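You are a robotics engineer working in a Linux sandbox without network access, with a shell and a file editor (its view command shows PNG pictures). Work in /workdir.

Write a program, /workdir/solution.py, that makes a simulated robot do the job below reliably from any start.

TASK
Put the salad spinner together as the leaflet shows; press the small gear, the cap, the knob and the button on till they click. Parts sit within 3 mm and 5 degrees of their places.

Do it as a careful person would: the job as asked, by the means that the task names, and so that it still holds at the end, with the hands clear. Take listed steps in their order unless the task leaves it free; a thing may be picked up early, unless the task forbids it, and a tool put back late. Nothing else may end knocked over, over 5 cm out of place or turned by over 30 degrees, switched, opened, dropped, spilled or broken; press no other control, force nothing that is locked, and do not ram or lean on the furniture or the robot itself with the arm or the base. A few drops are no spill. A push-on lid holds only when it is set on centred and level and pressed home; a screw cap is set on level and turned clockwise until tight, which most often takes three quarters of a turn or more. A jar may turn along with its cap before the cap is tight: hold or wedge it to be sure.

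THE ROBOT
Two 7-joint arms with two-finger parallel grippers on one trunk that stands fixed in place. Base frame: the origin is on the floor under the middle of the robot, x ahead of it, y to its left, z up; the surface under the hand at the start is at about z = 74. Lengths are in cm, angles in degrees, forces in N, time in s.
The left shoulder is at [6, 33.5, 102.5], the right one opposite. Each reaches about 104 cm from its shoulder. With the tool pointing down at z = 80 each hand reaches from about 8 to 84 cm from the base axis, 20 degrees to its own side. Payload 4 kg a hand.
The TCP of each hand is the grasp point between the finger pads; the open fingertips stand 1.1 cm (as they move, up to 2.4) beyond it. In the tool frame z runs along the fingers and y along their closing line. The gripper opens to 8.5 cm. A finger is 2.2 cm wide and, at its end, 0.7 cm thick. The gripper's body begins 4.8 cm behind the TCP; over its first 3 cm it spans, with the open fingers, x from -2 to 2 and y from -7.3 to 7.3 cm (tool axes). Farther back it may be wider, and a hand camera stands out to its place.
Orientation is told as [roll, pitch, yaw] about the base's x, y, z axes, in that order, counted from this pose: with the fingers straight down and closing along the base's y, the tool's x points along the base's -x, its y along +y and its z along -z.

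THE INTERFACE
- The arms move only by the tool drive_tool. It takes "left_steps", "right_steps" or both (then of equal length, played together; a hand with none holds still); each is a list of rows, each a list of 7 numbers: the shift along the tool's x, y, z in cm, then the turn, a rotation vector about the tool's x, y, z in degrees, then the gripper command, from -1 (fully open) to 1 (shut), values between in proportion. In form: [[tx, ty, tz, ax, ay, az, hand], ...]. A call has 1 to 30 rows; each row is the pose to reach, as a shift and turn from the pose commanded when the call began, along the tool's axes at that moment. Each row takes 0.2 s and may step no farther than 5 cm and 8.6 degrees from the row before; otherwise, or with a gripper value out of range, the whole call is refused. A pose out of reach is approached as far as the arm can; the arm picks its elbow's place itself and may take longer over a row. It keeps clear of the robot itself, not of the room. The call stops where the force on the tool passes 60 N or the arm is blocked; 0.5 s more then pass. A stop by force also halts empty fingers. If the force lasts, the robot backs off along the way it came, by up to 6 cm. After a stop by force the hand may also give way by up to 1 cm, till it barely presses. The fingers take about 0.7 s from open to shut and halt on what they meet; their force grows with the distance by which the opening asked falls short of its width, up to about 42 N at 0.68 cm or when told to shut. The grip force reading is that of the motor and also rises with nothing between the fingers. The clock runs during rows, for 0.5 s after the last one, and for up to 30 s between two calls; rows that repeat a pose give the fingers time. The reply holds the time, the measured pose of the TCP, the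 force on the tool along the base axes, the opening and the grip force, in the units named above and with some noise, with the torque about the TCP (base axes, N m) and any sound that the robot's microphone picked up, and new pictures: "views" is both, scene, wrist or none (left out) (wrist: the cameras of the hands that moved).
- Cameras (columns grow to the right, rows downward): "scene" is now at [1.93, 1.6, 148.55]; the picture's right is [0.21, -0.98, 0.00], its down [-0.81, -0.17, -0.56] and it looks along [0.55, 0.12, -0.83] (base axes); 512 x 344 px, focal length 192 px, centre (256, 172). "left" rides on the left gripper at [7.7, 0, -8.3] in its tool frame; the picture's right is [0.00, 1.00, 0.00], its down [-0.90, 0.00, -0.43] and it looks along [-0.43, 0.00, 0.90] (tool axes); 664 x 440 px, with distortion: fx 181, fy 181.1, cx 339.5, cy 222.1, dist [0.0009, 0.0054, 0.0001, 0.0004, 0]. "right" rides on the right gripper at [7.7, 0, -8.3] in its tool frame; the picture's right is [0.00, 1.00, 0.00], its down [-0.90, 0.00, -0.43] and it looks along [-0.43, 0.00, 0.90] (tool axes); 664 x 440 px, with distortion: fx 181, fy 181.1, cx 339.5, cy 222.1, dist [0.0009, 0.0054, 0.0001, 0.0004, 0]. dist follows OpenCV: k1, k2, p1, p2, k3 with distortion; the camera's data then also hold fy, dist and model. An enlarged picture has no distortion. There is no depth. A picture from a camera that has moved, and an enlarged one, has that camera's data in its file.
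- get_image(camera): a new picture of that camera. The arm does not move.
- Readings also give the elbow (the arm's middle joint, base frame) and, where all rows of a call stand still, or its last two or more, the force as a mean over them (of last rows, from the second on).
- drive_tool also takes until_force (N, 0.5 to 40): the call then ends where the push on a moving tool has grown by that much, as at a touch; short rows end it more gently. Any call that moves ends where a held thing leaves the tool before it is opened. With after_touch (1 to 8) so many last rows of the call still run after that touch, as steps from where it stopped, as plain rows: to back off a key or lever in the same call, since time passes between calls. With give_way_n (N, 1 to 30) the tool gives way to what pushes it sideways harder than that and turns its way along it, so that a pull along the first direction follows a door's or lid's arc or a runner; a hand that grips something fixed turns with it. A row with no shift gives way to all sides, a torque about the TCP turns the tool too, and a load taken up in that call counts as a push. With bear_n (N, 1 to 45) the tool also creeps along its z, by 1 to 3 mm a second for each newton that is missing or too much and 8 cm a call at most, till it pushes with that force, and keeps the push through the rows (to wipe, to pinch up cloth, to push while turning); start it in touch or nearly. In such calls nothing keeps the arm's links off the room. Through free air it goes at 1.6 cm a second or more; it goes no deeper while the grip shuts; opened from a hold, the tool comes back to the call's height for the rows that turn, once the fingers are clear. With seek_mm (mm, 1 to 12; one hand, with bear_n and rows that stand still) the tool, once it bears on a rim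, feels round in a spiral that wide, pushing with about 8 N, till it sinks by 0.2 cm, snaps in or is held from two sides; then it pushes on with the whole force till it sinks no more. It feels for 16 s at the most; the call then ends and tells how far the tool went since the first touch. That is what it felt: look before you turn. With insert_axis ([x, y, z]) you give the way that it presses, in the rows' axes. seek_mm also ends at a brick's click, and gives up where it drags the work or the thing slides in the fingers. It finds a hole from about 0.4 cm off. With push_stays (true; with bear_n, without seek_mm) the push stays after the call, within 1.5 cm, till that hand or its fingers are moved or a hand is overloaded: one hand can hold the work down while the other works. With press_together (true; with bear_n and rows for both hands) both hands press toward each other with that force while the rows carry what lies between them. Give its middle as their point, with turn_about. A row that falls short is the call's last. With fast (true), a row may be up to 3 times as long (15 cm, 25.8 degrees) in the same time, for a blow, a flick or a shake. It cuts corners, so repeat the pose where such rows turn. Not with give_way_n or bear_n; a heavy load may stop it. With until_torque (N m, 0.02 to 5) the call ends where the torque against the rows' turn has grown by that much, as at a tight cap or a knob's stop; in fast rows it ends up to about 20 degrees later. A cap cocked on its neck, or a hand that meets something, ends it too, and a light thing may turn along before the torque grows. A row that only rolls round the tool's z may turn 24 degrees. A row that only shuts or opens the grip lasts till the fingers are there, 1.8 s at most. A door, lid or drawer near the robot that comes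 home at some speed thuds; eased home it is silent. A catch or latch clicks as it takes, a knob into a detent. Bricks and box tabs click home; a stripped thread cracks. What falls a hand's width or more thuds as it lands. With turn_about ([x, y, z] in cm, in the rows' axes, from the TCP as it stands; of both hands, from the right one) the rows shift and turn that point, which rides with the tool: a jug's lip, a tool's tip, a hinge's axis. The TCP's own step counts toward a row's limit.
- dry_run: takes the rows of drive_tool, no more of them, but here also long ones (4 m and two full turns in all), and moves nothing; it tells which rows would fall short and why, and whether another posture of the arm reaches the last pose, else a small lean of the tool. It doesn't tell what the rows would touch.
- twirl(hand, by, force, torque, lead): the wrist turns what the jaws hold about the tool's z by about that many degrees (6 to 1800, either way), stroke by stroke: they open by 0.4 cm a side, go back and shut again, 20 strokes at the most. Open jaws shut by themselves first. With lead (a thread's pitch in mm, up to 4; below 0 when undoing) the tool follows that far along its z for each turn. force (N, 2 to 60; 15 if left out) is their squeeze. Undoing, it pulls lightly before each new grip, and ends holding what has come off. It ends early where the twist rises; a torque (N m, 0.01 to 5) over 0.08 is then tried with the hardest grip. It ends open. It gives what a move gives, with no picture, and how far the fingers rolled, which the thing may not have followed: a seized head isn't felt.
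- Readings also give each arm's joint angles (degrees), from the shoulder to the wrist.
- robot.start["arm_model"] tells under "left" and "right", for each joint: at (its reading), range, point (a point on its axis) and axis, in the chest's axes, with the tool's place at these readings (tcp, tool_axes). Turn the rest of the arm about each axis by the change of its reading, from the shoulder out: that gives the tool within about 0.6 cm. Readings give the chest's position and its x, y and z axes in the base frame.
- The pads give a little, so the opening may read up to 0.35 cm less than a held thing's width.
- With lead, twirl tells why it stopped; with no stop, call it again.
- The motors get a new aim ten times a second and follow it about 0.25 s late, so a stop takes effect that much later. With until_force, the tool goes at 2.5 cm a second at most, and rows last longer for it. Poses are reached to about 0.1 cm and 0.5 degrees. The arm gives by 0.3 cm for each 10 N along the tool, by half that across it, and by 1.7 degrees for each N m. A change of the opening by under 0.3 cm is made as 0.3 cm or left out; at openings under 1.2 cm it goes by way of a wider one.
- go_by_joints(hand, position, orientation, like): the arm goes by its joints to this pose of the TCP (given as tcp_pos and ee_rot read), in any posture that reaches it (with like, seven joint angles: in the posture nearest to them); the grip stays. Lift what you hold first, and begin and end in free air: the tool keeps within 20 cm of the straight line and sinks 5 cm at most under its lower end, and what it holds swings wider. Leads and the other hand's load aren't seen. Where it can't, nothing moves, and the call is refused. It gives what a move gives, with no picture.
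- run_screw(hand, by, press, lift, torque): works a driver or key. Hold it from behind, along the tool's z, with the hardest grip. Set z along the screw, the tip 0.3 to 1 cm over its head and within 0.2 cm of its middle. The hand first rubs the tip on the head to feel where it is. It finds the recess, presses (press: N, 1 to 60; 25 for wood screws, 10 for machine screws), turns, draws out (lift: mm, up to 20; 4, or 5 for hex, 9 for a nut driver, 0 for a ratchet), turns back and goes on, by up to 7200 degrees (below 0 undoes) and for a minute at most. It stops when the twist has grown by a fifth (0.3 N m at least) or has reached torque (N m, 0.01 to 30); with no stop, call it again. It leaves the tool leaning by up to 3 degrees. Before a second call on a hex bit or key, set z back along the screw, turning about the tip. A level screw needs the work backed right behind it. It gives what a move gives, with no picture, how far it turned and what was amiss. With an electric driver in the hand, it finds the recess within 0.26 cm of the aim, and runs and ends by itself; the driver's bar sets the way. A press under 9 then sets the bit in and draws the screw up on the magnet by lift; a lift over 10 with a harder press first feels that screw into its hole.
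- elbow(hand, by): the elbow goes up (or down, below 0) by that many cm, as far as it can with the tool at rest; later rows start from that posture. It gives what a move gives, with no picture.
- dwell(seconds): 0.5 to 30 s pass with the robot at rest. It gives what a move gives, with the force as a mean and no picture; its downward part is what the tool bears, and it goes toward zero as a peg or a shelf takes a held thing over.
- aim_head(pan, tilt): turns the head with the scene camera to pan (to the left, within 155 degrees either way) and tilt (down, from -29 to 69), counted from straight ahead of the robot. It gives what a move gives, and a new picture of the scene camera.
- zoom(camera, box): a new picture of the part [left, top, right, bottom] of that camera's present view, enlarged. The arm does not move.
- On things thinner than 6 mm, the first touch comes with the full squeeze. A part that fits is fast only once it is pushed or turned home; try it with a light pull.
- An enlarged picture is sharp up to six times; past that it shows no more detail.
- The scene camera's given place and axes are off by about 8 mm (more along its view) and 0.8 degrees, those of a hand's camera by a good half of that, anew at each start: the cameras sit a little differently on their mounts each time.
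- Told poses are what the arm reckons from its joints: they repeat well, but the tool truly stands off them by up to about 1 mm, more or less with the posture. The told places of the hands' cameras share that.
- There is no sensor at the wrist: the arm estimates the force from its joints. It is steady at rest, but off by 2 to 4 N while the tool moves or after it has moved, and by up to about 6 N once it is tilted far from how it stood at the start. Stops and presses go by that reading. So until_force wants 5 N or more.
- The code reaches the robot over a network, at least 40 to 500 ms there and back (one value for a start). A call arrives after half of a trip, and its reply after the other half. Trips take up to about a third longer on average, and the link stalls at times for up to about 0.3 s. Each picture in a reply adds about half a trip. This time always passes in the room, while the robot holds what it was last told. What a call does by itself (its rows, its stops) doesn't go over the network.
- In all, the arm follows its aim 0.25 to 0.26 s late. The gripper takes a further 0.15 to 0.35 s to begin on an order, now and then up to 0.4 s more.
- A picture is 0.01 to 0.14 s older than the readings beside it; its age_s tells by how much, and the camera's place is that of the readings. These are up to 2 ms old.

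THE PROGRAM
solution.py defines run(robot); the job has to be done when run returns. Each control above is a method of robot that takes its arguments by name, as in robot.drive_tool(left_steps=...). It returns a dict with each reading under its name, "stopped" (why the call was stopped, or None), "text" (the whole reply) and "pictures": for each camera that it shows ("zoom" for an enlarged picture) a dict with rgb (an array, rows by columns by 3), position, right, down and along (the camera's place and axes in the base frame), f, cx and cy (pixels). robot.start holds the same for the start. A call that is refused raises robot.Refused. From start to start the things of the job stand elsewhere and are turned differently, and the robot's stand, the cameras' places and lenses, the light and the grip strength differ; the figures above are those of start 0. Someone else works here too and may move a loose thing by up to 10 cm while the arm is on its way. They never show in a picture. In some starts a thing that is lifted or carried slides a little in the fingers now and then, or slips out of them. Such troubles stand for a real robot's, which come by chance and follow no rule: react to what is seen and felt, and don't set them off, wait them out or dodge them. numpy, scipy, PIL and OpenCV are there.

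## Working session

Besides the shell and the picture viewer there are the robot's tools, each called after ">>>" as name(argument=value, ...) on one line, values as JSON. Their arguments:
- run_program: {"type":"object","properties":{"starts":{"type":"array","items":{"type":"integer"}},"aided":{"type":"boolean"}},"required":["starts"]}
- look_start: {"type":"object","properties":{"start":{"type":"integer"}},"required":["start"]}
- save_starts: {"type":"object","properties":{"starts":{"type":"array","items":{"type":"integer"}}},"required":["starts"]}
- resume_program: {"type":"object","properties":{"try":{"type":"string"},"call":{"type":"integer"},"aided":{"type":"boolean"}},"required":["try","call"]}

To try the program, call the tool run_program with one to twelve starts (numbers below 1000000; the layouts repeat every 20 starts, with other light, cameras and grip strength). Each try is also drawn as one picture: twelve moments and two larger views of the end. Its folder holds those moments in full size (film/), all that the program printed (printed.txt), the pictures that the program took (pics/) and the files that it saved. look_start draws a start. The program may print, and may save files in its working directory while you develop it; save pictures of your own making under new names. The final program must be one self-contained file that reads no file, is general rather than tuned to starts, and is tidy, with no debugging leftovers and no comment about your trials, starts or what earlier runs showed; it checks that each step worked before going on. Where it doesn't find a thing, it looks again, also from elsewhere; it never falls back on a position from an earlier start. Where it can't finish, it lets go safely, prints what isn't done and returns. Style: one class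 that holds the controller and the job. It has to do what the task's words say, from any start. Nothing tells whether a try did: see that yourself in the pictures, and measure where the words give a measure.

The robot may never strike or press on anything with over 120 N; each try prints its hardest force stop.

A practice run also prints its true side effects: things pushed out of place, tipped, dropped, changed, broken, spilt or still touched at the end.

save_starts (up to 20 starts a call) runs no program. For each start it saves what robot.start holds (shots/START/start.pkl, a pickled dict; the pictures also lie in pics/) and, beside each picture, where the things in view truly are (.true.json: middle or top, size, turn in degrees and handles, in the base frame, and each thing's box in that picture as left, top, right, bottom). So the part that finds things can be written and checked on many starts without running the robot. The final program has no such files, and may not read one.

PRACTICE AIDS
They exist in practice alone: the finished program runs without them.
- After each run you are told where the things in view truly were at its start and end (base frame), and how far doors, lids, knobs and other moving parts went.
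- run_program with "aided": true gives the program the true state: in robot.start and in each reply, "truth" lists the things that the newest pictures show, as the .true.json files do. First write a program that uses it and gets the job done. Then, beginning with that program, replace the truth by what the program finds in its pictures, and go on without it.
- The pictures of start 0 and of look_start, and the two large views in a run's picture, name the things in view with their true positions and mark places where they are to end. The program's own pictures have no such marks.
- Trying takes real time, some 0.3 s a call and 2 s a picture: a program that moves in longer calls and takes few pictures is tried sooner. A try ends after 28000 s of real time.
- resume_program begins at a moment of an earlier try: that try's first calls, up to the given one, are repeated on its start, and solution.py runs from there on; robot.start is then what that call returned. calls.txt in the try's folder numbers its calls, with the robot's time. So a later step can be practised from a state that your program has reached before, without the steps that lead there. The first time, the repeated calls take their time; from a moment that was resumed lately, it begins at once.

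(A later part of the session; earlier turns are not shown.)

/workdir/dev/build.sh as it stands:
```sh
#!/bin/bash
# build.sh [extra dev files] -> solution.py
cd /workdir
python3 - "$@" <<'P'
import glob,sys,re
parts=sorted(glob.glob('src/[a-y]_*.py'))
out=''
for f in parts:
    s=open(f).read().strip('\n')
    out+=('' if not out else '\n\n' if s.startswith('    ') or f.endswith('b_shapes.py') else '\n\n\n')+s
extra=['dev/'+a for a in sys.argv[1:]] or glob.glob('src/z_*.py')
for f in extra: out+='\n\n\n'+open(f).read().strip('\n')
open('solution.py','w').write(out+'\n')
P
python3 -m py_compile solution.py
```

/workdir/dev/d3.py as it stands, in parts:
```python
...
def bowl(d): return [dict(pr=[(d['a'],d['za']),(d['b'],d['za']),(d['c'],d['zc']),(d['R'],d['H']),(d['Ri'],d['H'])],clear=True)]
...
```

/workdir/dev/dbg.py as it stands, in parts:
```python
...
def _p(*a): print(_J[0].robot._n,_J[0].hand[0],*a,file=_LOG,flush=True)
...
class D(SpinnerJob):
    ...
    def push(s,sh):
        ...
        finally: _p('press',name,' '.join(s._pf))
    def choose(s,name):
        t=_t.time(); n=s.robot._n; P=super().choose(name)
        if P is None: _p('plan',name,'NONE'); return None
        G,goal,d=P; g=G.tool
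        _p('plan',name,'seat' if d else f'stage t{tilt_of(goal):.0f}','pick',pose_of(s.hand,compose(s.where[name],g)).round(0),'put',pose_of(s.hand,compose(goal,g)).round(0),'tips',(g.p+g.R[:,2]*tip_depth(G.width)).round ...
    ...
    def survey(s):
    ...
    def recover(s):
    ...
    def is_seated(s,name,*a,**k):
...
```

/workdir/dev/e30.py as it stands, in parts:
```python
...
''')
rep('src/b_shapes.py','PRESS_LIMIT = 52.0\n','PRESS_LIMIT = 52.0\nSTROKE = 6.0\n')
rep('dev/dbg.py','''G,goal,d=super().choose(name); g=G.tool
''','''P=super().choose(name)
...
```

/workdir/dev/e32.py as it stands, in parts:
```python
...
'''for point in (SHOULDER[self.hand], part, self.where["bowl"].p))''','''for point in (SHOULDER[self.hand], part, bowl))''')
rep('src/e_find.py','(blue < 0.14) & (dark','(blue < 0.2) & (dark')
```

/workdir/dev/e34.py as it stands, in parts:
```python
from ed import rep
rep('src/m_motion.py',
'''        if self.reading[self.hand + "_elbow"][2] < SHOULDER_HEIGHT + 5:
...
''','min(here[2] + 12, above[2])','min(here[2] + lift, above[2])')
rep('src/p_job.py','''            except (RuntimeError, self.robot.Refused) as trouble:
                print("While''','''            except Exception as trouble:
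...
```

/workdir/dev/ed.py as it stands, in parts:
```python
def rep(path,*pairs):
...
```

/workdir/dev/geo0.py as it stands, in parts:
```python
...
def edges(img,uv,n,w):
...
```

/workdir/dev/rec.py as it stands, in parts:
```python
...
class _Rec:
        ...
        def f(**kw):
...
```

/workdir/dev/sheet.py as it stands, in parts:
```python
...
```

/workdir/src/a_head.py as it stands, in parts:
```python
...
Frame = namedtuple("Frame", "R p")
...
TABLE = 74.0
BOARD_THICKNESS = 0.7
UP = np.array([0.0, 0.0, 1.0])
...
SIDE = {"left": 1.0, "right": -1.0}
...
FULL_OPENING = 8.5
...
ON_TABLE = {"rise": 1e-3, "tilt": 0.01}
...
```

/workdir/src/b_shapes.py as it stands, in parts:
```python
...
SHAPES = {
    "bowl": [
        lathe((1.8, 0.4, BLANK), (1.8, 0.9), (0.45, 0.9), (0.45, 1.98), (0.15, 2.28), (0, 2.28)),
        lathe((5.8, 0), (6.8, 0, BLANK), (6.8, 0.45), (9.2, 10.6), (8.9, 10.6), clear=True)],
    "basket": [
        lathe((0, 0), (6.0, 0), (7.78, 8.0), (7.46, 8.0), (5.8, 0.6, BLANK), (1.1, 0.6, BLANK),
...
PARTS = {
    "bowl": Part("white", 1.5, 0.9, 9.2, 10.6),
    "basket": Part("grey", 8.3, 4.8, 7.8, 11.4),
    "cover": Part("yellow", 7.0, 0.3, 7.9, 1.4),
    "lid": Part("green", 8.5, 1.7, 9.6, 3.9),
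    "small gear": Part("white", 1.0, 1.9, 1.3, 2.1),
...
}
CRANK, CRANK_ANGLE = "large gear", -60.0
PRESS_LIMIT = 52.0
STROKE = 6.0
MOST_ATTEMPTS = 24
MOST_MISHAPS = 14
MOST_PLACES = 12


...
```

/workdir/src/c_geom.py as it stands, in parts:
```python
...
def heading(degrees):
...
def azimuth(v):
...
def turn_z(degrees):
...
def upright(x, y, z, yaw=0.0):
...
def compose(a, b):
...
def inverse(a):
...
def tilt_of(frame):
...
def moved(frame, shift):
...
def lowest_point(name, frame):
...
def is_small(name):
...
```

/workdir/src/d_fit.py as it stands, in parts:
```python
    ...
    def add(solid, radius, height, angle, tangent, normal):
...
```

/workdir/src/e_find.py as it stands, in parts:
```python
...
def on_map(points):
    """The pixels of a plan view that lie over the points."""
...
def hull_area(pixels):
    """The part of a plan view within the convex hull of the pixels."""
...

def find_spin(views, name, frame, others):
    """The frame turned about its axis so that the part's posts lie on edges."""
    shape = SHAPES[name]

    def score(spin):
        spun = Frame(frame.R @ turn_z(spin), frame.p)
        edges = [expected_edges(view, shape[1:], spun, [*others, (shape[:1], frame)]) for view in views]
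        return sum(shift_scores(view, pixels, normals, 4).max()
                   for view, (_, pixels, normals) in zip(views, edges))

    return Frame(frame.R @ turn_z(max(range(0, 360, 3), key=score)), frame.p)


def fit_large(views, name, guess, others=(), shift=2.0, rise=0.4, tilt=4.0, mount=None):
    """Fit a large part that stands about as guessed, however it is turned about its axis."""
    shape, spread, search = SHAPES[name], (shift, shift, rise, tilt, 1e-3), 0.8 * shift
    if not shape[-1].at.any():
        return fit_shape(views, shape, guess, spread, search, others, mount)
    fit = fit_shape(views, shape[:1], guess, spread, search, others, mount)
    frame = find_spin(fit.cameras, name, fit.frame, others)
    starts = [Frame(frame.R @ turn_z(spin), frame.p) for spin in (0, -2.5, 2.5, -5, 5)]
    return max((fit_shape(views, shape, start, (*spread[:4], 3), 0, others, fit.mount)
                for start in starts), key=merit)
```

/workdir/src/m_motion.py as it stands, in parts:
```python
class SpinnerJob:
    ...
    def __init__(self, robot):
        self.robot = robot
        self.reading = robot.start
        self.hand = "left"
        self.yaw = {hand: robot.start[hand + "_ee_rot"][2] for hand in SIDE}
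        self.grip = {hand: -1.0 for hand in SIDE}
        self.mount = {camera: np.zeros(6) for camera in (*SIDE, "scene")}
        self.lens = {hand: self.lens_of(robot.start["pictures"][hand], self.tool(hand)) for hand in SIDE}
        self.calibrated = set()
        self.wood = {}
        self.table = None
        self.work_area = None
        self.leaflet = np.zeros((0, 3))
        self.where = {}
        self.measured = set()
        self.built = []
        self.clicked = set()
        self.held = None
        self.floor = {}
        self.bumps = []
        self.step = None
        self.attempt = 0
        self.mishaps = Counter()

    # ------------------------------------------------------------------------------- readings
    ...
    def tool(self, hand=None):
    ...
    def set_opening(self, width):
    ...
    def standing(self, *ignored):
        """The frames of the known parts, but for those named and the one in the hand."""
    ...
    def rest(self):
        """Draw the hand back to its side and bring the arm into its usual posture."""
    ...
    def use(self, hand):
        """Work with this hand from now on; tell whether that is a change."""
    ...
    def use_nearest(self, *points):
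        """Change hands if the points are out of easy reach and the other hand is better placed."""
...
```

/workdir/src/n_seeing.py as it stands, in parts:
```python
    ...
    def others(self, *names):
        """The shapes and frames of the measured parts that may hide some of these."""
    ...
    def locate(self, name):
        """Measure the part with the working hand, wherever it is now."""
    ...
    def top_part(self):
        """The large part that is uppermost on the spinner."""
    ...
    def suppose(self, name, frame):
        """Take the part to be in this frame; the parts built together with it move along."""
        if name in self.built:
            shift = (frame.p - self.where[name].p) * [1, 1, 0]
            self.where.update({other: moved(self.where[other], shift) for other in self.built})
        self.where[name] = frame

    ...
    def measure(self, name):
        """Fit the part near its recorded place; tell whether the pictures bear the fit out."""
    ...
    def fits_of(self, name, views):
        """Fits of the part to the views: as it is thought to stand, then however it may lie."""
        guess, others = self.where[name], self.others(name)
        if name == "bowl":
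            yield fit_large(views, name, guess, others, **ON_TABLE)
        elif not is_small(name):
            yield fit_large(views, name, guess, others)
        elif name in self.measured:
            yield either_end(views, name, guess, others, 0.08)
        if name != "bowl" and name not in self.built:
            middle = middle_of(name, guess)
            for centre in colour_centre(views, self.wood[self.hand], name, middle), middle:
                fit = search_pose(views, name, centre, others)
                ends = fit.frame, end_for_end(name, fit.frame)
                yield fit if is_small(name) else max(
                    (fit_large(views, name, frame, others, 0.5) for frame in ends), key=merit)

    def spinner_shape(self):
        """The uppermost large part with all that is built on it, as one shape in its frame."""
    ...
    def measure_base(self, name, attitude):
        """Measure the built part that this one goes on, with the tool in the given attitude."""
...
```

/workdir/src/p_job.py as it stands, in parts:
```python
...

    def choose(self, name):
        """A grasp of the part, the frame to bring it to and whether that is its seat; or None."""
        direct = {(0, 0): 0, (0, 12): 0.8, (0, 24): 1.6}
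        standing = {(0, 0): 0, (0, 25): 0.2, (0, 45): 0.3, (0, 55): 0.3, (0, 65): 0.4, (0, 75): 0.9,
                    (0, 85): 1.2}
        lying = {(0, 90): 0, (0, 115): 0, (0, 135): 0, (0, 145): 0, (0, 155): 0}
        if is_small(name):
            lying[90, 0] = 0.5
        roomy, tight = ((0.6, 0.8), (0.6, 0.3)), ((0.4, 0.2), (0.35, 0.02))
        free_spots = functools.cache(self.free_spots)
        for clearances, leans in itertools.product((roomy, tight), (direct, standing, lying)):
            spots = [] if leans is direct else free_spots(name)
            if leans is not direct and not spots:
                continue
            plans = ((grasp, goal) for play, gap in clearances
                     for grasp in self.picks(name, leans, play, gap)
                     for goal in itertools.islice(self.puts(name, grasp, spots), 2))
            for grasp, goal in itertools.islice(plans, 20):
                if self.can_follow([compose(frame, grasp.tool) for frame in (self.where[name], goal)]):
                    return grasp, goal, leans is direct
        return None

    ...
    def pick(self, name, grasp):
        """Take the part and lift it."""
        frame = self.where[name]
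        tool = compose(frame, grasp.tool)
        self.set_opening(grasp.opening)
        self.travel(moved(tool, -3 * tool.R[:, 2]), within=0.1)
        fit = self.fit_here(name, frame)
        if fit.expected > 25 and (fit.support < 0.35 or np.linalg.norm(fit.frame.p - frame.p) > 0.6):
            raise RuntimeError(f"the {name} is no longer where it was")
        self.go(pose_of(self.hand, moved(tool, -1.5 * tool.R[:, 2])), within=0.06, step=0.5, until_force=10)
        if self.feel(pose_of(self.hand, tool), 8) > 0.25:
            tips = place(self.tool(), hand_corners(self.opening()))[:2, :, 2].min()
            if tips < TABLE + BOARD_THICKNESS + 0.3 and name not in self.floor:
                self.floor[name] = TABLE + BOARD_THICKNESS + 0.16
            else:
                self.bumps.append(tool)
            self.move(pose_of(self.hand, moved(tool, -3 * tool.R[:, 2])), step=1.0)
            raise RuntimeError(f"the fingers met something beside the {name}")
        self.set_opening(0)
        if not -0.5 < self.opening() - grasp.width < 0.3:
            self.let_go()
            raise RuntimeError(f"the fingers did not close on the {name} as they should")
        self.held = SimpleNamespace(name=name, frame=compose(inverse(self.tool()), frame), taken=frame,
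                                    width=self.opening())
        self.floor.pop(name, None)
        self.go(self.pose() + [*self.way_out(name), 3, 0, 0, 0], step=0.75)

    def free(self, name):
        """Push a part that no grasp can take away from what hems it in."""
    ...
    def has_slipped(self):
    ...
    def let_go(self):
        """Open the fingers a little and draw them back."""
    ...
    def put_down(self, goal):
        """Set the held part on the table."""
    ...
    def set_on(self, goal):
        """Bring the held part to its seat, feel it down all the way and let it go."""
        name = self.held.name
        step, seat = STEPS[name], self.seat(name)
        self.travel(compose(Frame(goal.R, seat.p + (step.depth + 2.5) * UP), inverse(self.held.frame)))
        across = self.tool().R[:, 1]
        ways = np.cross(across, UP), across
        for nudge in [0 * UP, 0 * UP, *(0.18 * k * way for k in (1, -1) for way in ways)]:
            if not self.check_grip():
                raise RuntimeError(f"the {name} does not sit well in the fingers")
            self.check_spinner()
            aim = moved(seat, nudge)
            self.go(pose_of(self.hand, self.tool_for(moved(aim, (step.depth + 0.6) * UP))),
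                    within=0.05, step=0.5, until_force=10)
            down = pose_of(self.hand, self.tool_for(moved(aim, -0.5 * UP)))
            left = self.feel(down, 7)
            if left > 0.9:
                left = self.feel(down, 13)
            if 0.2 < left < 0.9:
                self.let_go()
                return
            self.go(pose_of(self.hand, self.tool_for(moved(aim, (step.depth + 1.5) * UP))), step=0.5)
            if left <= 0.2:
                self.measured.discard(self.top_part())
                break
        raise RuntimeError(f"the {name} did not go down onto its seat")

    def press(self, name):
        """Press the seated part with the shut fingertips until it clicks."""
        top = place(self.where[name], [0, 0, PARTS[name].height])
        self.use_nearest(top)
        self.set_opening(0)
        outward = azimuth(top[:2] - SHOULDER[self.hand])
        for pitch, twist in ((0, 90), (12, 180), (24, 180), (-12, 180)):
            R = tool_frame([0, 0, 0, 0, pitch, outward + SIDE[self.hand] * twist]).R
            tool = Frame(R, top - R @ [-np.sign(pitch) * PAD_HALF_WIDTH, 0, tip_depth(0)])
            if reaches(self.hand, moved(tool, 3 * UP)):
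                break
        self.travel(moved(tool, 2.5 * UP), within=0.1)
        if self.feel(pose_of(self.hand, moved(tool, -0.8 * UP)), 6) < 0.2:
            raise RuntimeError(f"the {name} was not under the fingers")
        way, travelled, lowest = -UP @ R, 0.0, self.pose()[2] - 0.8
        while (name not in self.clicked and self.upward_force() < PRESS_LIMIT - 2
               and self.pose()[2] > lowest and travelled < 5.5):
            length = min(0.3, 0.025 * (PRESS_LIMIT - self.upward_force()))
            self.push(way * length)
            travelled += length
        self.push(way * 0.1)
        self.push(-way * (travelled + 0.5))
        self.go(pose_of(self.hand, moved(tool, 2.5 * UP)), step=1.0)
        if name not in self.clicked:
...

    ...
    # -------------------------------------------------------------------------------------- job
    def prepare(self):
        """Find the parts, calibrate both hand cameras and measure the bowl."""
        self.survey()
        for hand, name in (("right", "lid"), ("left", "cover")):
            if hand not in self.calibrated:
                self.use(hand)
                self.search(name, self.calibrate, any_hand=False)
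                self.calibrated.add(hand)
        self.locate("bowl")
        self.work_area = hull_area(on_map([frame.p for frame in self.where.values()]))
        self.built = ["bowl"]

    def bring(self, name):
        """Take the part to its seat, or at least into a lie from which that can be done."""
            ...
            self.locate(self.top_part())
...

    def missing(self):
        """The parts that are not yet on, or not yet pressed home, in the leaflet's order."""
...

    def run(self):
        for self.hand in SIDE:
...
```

View /workdir/pics/s1.png

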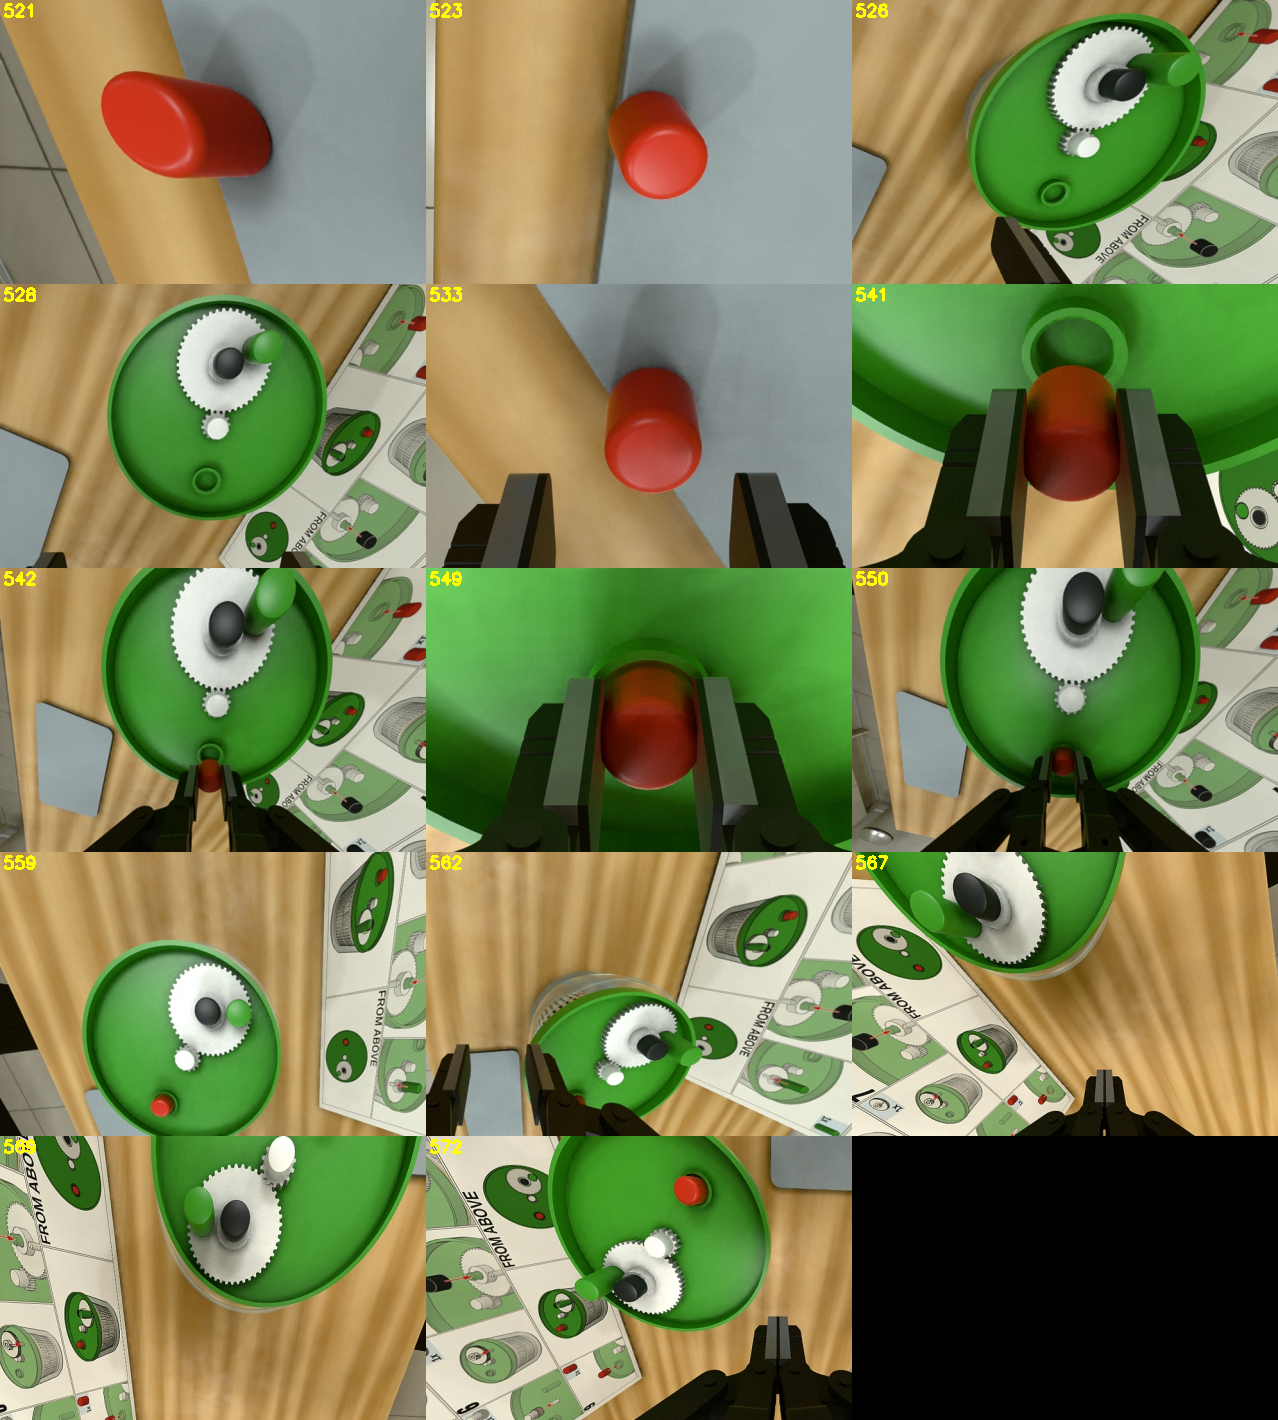

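```bash
cd /workdir; sed -n '486,502p' runs/030_start256044/calls.txt | tr '\n' ';'; echo; tail -32 runs/030_start256044/calls.txt | awk '{printf "%s:%s:%s ",$1,$2,substr($4,1,3)}'; cat > solution.py <<'E'
import numpy as np
def show(r):
    T={t['name']:t for t in r.get('truth',[])}
    print(r['t'],r['right_tcp_pos'],r['right_ee_rot'],r['right_force'],r['right_gripper_width'],r.get('heard'),r.get('stopped'),[(T[x]['centre'],T[x]['tilt']) for x in ('brake button','spinner lid') if x in T])
def run(robot):
    show(robot.start)
    for i in range(7):
        show(robot.drive_tool(right_steps=[[0,0,0.25*k,0,0,0,1] for k in (0.5,1,1)]))
E
python3 dev/sheet.py 030_start256044 pics/s2.png 726 870 213
```

```text
486 971.8 s drive_tool;487 978.8 s drive_tool;488 980.3 s drive_tool;489 980.4 s zoom;490 980.6 s zoom;491 982.2 s drive_tool;492 982.9 s drive_tool;493 985.1 s drive_tool;494 986.5 s drive_tool;495 987.8 s drive_tool;496 989.0 s drive_tool;497 989.0 s zoom;498 989.7 s zoom;499 994.8 s drive_tool;500 997.3 s drive_tool;501 999.0 s drive_tool;502 1002.0 s drive_tool;
778:1536.0:zoo 779:1538.2:dri 780:1538.3:zoo 781:1538.6:dry 782:1542.1:dri 783:1542.2:zoo 784:1544.6:dri 785:1544.7:zoo 786:1547.0:dri 787:1549.8:dri 788:1559.6:dri 789:1559.6:zoo 790:1561.0:dri 791:1562.9:dri 792:1564.5:dri 793:1566.0:dri 794:1571.5:dri 795:1571.6:zoo 796:1571.8:zoo 797:1573.5:dri 798:1574.3:dri 799:1576.5:dri 800:1578.1:dri 801:1579.4:dri 802:1581.4:dri 803:1583.7:dri 804:1583.8:zoo 805:1586.0:dri 806:1587.5:dri 807:1587.6:zoo 808:1590.1:dri 809:1592.9:go_ 34
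```

>>> resume_program(try="030_start256044", call=493, aided=true)

```text
start 256044: the program ran to its end; ended at 993 s after 7 calls; force stops 0; side effects: spin button is still touched; picture: runs/032_start256044/film.png
truly, at the start (base frame, cm): spinner bowl middle [63.8, -0.5, 79.3], turned -78.0 degrees; spinner basket middle [46.1, 31.1, 79.7], turned 15.0 degrees; basket cover middle [66.6, 22.0, 74.7], turned -89.0 degrees; spinner lid middle [73.6, -34.2, 75.9], turned -85.0 degrees; large gear middle [47.0, -37.9, 75.8], turned 94.0 degrees; small gear middle [51.8, -20.4, 75.4], turned -112.0 degrees; gear cap middle [34.9, -39.1, 74.7], turned 73.0 degrees; crank knob middle [34.4, -24.6, 75.0], turned 146.0 degrees; brake button middle [39.0, -32.0, 75.8], turned 35.0 degrees; prep board middle [44.5, -26.5, 74.3], turned -90.0 degrees; spinner leaflet middle [86.3, 1.0, 87.3], turned -89.0 degrees
truly, at the end (base frame, cm): spinner bowl middle [63.9, -0.5, 79.3], turned -78.0 degrees; spinner basket middle [63.9, -0.5, 80.7], turned 25.0 degrees; basket cover middle [63.9, -0.6, 83.8], turned -150.0 degrees; spinner lid middle [63.8, -0.4, 85.8], turned 110.0 degrees; large gear middle [62.1, 4.2, 86.1], turned 49.0 degrees; small gear middle [63.9, -0.5, 86.0], turned 6.0 degrees; gear cap middle [62.1, 4.3, 87.6], turned -53.0 degrees; crank knob middle [63.8, 6.2, 87.5], turned 39.0 degrees; brake button middle [65.8, -5.5, 86.2], turned 89.0 degrees; spinner leaflet middle [86.3, 1.0, 87.3], turned -89.0 degrees; prep board middle [44.5, -26.5, 74.3], turned -90.0 degrees; checked tea towel middle [76.7, 53.5, 76.4], its own corners [[80.3, 48.5, 74.1], [64.6, 55.3, 74.1], [69.2, 46.8, 74.1], [95.3, 60.0, 74.1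]], 17% lying open
985.1 [65.74, -5.48, 88.74] [0.0, -1.5, -64.8] [-1.7, -2.3, 0.9] 1.96 None stopped in row 8 (right hand): the force on the tool changed by as much as was asked; the commanded pose now lies on the row's line, as far along as the tool got [([65.7, -5.5, 86.6], 1), ([63.8, -0.5, 85.8], 0)]
986.3 [65.75, -5.51, 88.7] [-0.3, -1.3, -64.9] [-1.0, -2.3, 3.4] 1.96 None None [([65.7, -5.6, 86.6], 1), ([63.8, -0.5, 85.8], 0)]
987.4 [65.73, -5.53, 88.34] [-0.4, -1.3, -64.8] [-0.3, -1.8, 1.8] 1.96 None None [([65.7, -5.6, 86.2], 1), ([63.8, -0.4, 85.8], 0)]
988.6 [65.75, -5.52, 88.33] [-0.3, -1.3, -64.9] [-0.8, -2.1, 4.8] 1.96 None None [([65.7, -5.6, 86.2], 1), ([63.8, -0.4, 85.8], 0)]
989.7 [65.78, -5.52, 88.33] [-0.3, -1.3, -64.9] [-1.4, -2.6, 7.3] 1.96 None None [([65.7, -5.6, 86.2], 1), ([63.8, -0.4, 85.8], 0)]
990.9 [65.78, -5.52, 88.32] [-0.1, -1.3, -64.9] [-1.3, -3.1, 11.0] 1.96 None None [([65.7, -5.6, 86.2], 1), ([63.8, -0.4, 85.8], 0)]
992.0 [65.81, -5.53, 88.29] [-0.2, -1.3, -64.9] [-3.3, -4.0, 13.9] 1.96 None None [([65.8, -5.5, 86.2], 1), ([63.8, -0.4, 85.8], 0)]
993.2 [65.8, -5.53, 88.28] [0.0, -1.4, -64.9] [-3.0, -4.1, 17.4] 1.96 None None [([65.8, -5.5, 86.2], 1), ([63.8, -0.4, 85.8], 0)]
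```

View /workdir/pics/s2.png

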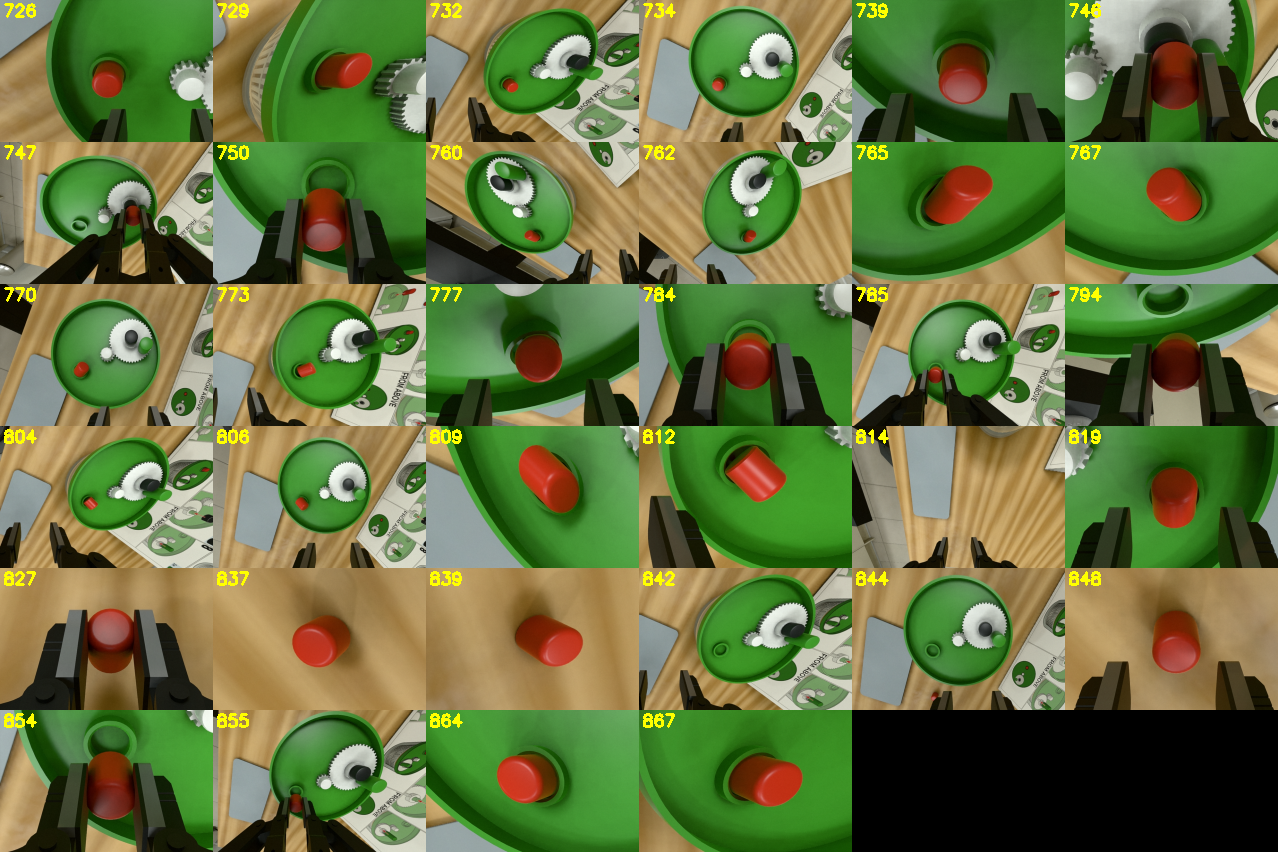

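```bash
cd /workdir; cat > solution.py <<'E'
import numpy as np
def show(r):
    T={t['name']:t for t in r.get('truth',[])}
    print(r['t'],r['right_tcp_pos'],r['right_ee_rot'],r['right_force'],r['right_gripper_width'],r.get('heard'),r.get('stopped'),[(T[x]['centre'],T[x]['tilt']) for x in ('brake button','spinner lid') if x in T])
def run(robot):
    show(robot.start); print(robot.start['text'][:500])
    for i in range(4):
        show(robot.drive_tool(right_steps=[[0,0,-0.5*k,0,0,0,1] for k in (0.5,1,1)]))
E
```

```text
(no output)
```

>>> resume_program(try="030_start256044", call=494, aided=true)

```text
start 256044: the program ran to its end; ended at 992 s after 4 calls; force stops 0; side effects: spin button is still touched; picture: runs/033_start256044/film.png
truly, at the start (base frame, cm): spinner bowl middle [63.8, -0.5, 79.3], turned -78.0 degrees; spinner basket middle [46.1, 31.1, 79.7], turned 15.0 degrees; basket cover middle [66.6, 22.0, 74.7], turned -89.0 degrees; spinner lid middle [73.6, -34.2, 75.9], turned -85.0 degrees; large gear middle [47.0, -37.9, 75.8], turned 94.0 degrees; small gear middle [51.8, -20.4, 75.4], turned -112.0 degrees; gear cap middle [34.9, -39.1, 74.7], turned 73.0 degrees; crank knob middle [34.4, -24.6, 75.0], turned 146.0 degrees; brake button middle [39.0, -32.0, 75.8], turned 35.0 degrees; prep board middle [44.5, -26.5, 74.3], turned -90.0 degrees; spinner leaflet middle [86.3, 1.0, 87.3], turned -89.0 degrees
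truly, at the end (base frame, cm): spinner bowl middle [63.8, -0.5, 79.3], turned -78.0 degrees; spinner basket middle [63.8, -0.7, 81.7], turned 25.0 degrees; spinner lid middle [63.7, -0.3, 86.7], turned 110.0 degrees; large gear middle [62.0, 4.4, 86.5], turned 48.0 degrees; small gear middle [63.8, -0.4, 87.0], turned 5.0 degrees; gear cap middle [62.0, 4.5, 88.0], turned -53.0 degrees; crank knob middle [63.7, 6.5, 87.8], turned 38.0 degrees; brake button middle [65.5, -5.4, 87.6], turned 90.0 degrees; spinner leaflet middle [86.3, 1.0, 87.3], turned -89.0 degrees; prep board middle [44.5, -26.5, 74.3], turned -90.0 degrees; checked tea towel middle [76.7, 53.5, 76.4], its own corners [[80.3, 48.5, 74.1], [64.6, 55.3, 74.1], [69.2, 46.8, 74.1], [95.3, 60.0, 74.1]], 17% lying open
986.5 [65.78, -5.49, 88.7] [-0.5, -2.0, -65.0] [-3.3, -3.0, 12.6] 1.96 None None [([65.8, -5.6, 86.6], 2), ([63.8, -0.5, 85.8], 0)]
t: 986.5
left_tcp_pos: [42.97, 58.99, 104.05]
left_ee_rot: [-0.2, -0.1, 125.0]
left_force: [1.6, 0.3, 1.4]
left_wrist_torque: [-0.08, 0.26, 0.14]
left_gripper_width: 0.0
left_grip_force: 31.4
left_joint angles: [-61.0, 25.0, -39.9, 81.7, 16.2, 79.0, 75.7]
left_elbow: [13.91, 48.61, 140.79]
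right_tcp_pos: [65.78, -5.49, 88.7]
right_ee_rot: [-0.5, -2.0, -65.0]
right_force: [-3.3, -3.0, 12.6]
right_wrist_torque: [0.12, -0.18, 0.21]
right_gripper_width: 1.96
right_grip_force: 39.5
right_joint angles
988.4 [65.64, -5.51, 88.26] [-0.9, -2.0, -65.0] [0.4, -3.2, 0.2] 1.96 snap None [([65.6, -5.6, 86.1], 2), ([63.8, -0.4, 85.8], 0)]
989.5 [65.57, -5.47, 88.73] [-1.0, -2.3, -64.9] [-1.3, -1.8, -2.7] 1.96 None None [([65.5, -5.6, 86.6], 2), ([63.7, -0.4, 86.1], 2)]
990.7 [65.62, -5.39, 89.24] [-1.2, -1.9, -64.8] [0.1, -1.1, -2.0] 1.96 None None [([65.6, -5.5, 87.1], 4), ([63.7, -0.3, 86.4], 4)]
991.8 [65.57, -5.37, 89.69] [-1.3, -2.1, -64.7] [-0.3, -0.3, -2.5] 1.96 None None [([65.5, -5.4, 87.6], 6), ([63.7, -0.3, 86.7], 6)]
```

```bash
cd /workdir/dev; python3 - <<'E'
from ed import rep
rep('src/b_shapes.py',
'''CRANK, CRANK_ANGLE = "large gear", -60.0
''','''CRANK, CRANK_ANGLE = "large gear", -60.0
ROLLING_PARTS = ("button", "cap", "knob")

# The play beside each pad and the gap to other things that a grasp is to leave, in order of choice.
ROOMY = ((0.6, 0.8), (0.6, 0.3))
TIGHT = ((0.4, 0.2), (0.35, 0.02))
''')
rep('src/m_motion.py',
'''        self.clicked = set()
''','''        self.clicked = set()
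        self.unsecured = list(ROLLING_PARTS)
''')
rep('src/e_find.py',
'''def find_spin(views, name, frame, others):
    """The frame turned about its axis so that the part's posts lie on edges."""
    shape = SHAPES[name]

    def score(spin):''','''def find_spin(views, shape, frame, others):
    """The frame turned about its axis so that the shape's posts lie on edges."""
    def score(spin):''',
'''def fit_large(views, name, guess, others=(), shift=2.0, rise=0.4, tilt=4.0, mount=None):
    """Fit a large part that stands about as guessed, however it is turned about its axis."""
    shape, spread, search = SHAPES[name], (shift, shift, rise, tilt, 1e-3), 0.8 * shift
''','''def fit_large(views, name, guess, others=(), shift=2.0, rise=0.4, tilt=4.0, mount=None, shape=None):
    """Fit a large part that stands about as guessed, however it is turned about its axis."""
    shape, spread, search = shape or SHAPES[name], (shift, shift, rise, tilt, 1e-3), 0.8 * shift
''',
'find_spin(fit.cameras, name, fit.frame, others)','find_spin(fit.cameras, shape, fit.frame, others)')
rep('src/n_seeing.py',
'''            shift = (frame.p - self.where[name].p) * [1, 1, 0]
            self.where.update({other: moved(self.where[other], shift) for other in self.built})
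''','''            old, new = (upright(*f.p[:2], 0, azimuth(f.R[:, 0])) for f in (self.where[name], frame))
            motion = compose(new, inverse(old))
            self.where.update({other: compose(motion, self.where[other]) for other in self.built})
''',
'''            yield fit_large(views, name, guess, others, **ON_TABLE)
        elif not is_small(name):
''','''            yield fit_large(views, name, guess, others, **ON_TABLE)
        elif name == "lid" and name in self.built:
            yield fit_large(views, name, guess, self.others(*self.built), shape=self.spinner_shape())
        elif not is_small(name):
''')
rep('src/p_job.py',
'''    def choose(self, name):
''','''    def choose(self, name, *standards):
''',
'''        roomy, tight = ((0.6, 0.8), (0.6, 0.3)), ((0.4, 0.2), (0.35, 0.02))
''','',
'itertools.product((roomy, tight), (direct','itertools.product(standards, (direct',
'''        self.floor.pop(name, None)
''','''        self.floor.pop(name, None)
        self.clicked.discard(name)
''',
'''            if 0.2 < left < 0.9:
                self.let_go()''','''            if 0.2 < left < 0.9 or self.snaps_home():
                self.let_go()''',
'''    def press(self, name):
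''','''    def snaps_home(self):
        """Ease the push off the held part; tell whether it has clicked home by then."""
        for _ in range(3):
            if self.held.name not in self.clicked:
                self.push(0.4 * UP @ self.tool().R)
        return self.held.name in self.clicked

    def press(self, name):
''')
s=open('/workdir/src/p_job.py').read()
a=s.index('    def bring(self, name):'); b=s.index('    def missing(self):')
s=s[:a]+'''    def inspect(self, name):
        """Measure the part with the hand that is better placed to bring it to the spinner."""
        self.use_nearest(*(self.where[part].p for part in (name, "bowl") if part in self.where))
        self.locate(name)
        if self.use_nearest(self.where[name].p, self.where["bowl"].p):
            self.locate(name)

    def measure_neighbours(self, name):
        for other, frame in self.standing(name, *self.measured).items():
            if np.linalg.norm(frame.p - self.where[name].p) < PARTS[other].radius + 8:
                self.measure(other)

    def rearrange(self, name, grasp, goal):
        self.pick(name, grasp)
        self.put_down(goal)
        self.rest()

    def secure(self, name):
        """Set the part on the table if it lies on the board, where a jolt would send it rolling."""
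        self.inspect(name)
        frame = self.where[name]
        if abs(tilt_of(frame) - 90) < 10 and lowest_point(name, frame) > TABLE + BOARD_THICKNESS / 2:
            self.measure_neighbours(name)
            plan = self.choose(name, ROOMY)
            if plan:
                self.rearrange(name, *plan[:2])

    def bring(self, name):
        """Take the part to its seat, or at least into a lie from which that can be done."""
        if self.top_part() not in self.measured:
            self.locate(self.top_part())
        self.inspect(name)
        if not self.is_seated(name):
            self.measure_neighbours(name)
            plan = self.choose(name, ROOMY, TIGHT)
            if plan is None:
                self.free(name)
                return
            grasp, goal, to_seat = plan
            if not to_seat:
                self.rearrange(name, grasp, goal)
                return
            self.measure_base(name, goal.R @ grasp.tool.R)
            self.pick(name, grasp)
            self.set_on(goal)
            self.set_opening(FULL_OPENING)
            if not self.measure(name) or not self.is_seated(name):
                raise RuntimeError(f"the {name} is not on its seat")
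        self.built.append(name)

'''+s[b:]
a=s.index('    def run(self):')
s=s[:a]+'''    def next_task(self):
        """What is to be done next, and with which part."""
        if not self.built:
            return self.prepare, "bowl"
        name = self.missing()[0]
        if is_small(name) and self.unsecured:
            return self.secure, self.unsecured.pop()
        return self.press if name in self.built else self.bring, name

    def run(self):
        for self.hand in SIDE:
            self.rest()
        tries = Counter()
        while self.missing():
            task, self.step = self.next_task()
            self.attempt = tries[task, self.step]
            tries[task, self.step] += 1
            if self.attempt == MOST_ATTEMPTS or sum(self.mishaps[self.step, h] for h in SIDE) > MOST_MISHAPS:
                break
            try:
                task(self.step)
            except Exception as trouble:
                print("Trying again:", trouble)
                self.mishaps[self.step, self.hand] += 0.3 if self.has_slipped() else 1
                self.recover()
        self.recover()
        missing = ", ".join(self.missing())
        print("Not done: " + missing if missing else "The salad spinner is assembled.")
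'''
s=s.replace('''    def prepare(self):
        """Find the parts, calibrate both hand cameras and measure the bowl."""
        self.survey()
        for hand, name in (("right", "lid"), ("left", "cover")):
            if hand not in self.calibrated:
                self.use(hand)
                self.search(name, self.calibrate, any_hand=False)
                self.calibrated.add(hand)
        self.locate("bowl")
        self.work_area = hull_area(on_map([frame.p for frame in self.where.values()]))
        self.built = ["bowl"]
''','''    def prepare(self, name):
        """Find the parts, calibrate both hand cameras and measure the part that all is built on."""
        self.survey()
        for hand, flat_part in (("right", "lid"), ("left", "cover")):
            if hand not in self.calibrated:
                self.use(hand)
                self.search(flat_part, self.calibrate, any_hand=False)
                self.calibrated.add(hand)
        self.locate(name)
        self.work_area = hull_area(on_map([frame.p for frame in self.where.values()]))
        self.built = [name]
''')
open('/workdir/src/p_job.py','w').write(s)
rep('dev/dbg.py',
'''    def choose(s,name):
        t=_t.time(); n=s.robot._n; P=super().choose(name)''','''    def secure(s,name):
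        _p('STEP',name,'t',s.reading['t'],'secure'); return super().secure(name)
    def snaps_home(s):
        r=super().snaps_home(); _p('snaps_home',r); return r
    def choose(s,name,*a):
        t=_t.time(); n=s.robot._n; P=super().choose(name,*a)''')
E
grep -n "others(\*self.built)" ../src/*.py; grep -n "def others" -A4 ../src/n_seeing.py; cat inj_u.py
```

```text
../src/n_seeing.py:238:            yield fit_large(views, name, guess, self.others(*self.built), shape=self.spinner_shape())
../src/n_seeing.py:264:                                    self.others(*self.built))
31:    def others(self, *names):
32-        """The shapes and frames of the measured parts that may hide some of these."""
33-        return [(SHAPES[other], frame) for other, frame in self.standing(*names).items()
34-                if other in self.measured and np.linalg.norm(frame.p - self.where[names[0]].p) < 25]
35-
_D=D
class D(_D):
    _done=None
    def put_down(s,goal):
        if s._done is None: s._done=set()
        if s.held and is_small(s.held.name) and s.held.name not in s._done and abs(s.held.frame.R[0,2])>0.7:
            s._done.add(s.held.name); b=s.where['bowl'].p; sd=SIDE[s.hand]; k=len(s._done)
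            bearing=180-sd*(20+15*k)*(1 if k%2 else -0.3)
            pose=np.array([*(b+11.2*heading(bearing))[:2],77.3,-48*sd,0,bearing-90*sd]); T=tool_frame(pose)
            s.travel(moved(T,-4*T.R[:,2])); s.feel(pose_of(s.hand,T),8)
            s.set_opening(s.opening()+0.8); s.go(pose_of(s.hand,moved(T,-4*T.R[:,2]))); s.set_opening(0)
            _p('INJECT',s.held.name,bearing)
            raise RuntimeError('injected drop')
        return super().put_down(goal)
```

```bash
cd /workdir/dev; python3 - <<'E'
from ed import rep
rep('src/b_shapes.py','("button", "cap", "knob")','("knob", "cap", "button")')
rep('src/m_motion.py',
'''        self.unsecured = list(ROLLING_PARTS)
''','''        self.secured = set()
''',
'''        self.mishaps = Counter()
''','''        self.tries = Counter()
        self.mishaps = Counter()
''')
rep('src/p_job.py',
'''                self.rearrange(name, *plan[:2])
''','''                self.rearrange(name, *plan[:2])
        self.secured.add(name)
''',
'''        if is_small(name) and self.unsecured:
            return self.secure, self.unsecured.pop()
''','''        for part in ROLLING_PARTS:
            if is_small(name) and part not in self.secured and self.tries[self.secure, part] < 2:
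                return self.secure, part
''',
'''        tries = Counter()
''','',
'''            self.attempt = tries[task, self.step]
            tries[task, self.step] += 1
''','''            self.attempt = self.tries[task, self.step]
            self.tries[task, self.step] += 1
''')
E
cat > inj_t.py <<'E'
_D=D
class D(_D):
    _done=None; _off=None
    def bring(s,name):
        if s._done is None: s._done=set(); s._rng=np.random.default_rng(int(abs(s.where['bowl'].p[1])*1000))
        if name in('cap','button') and name not in s._done:
            s._done.add(name); f=s.where['lid']
            s.suppose('lid',Frame(turn_z(s._rng.choice([-1,1])*s._rng.uniform(20,120))@f.R,f.p+heading(s._rng.uniform(0,360))*s._rng.uniform(2,8)))
            _p('INJECT belief',name)
        return super().bring(name)
    def set_on(s,goal):
        if is_small(s.held.name): s._off=heading(s._rng.uniform(0,360))*s._rng.uniform(.13,.22); _p('INJECT off',s._off.round(2))
        try: return super().set_on(goal)
        finally: s._off=None
    def snaps_home(s):
        s._off=None
        return super().snaps_home()
    def tool_for(s,goal):
        return super().tool_for(goal if s._off is None else moved(goal,s._off))
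E
./build.sh rec.py dbg.py inj_t.py
```

```text
(no output)
```

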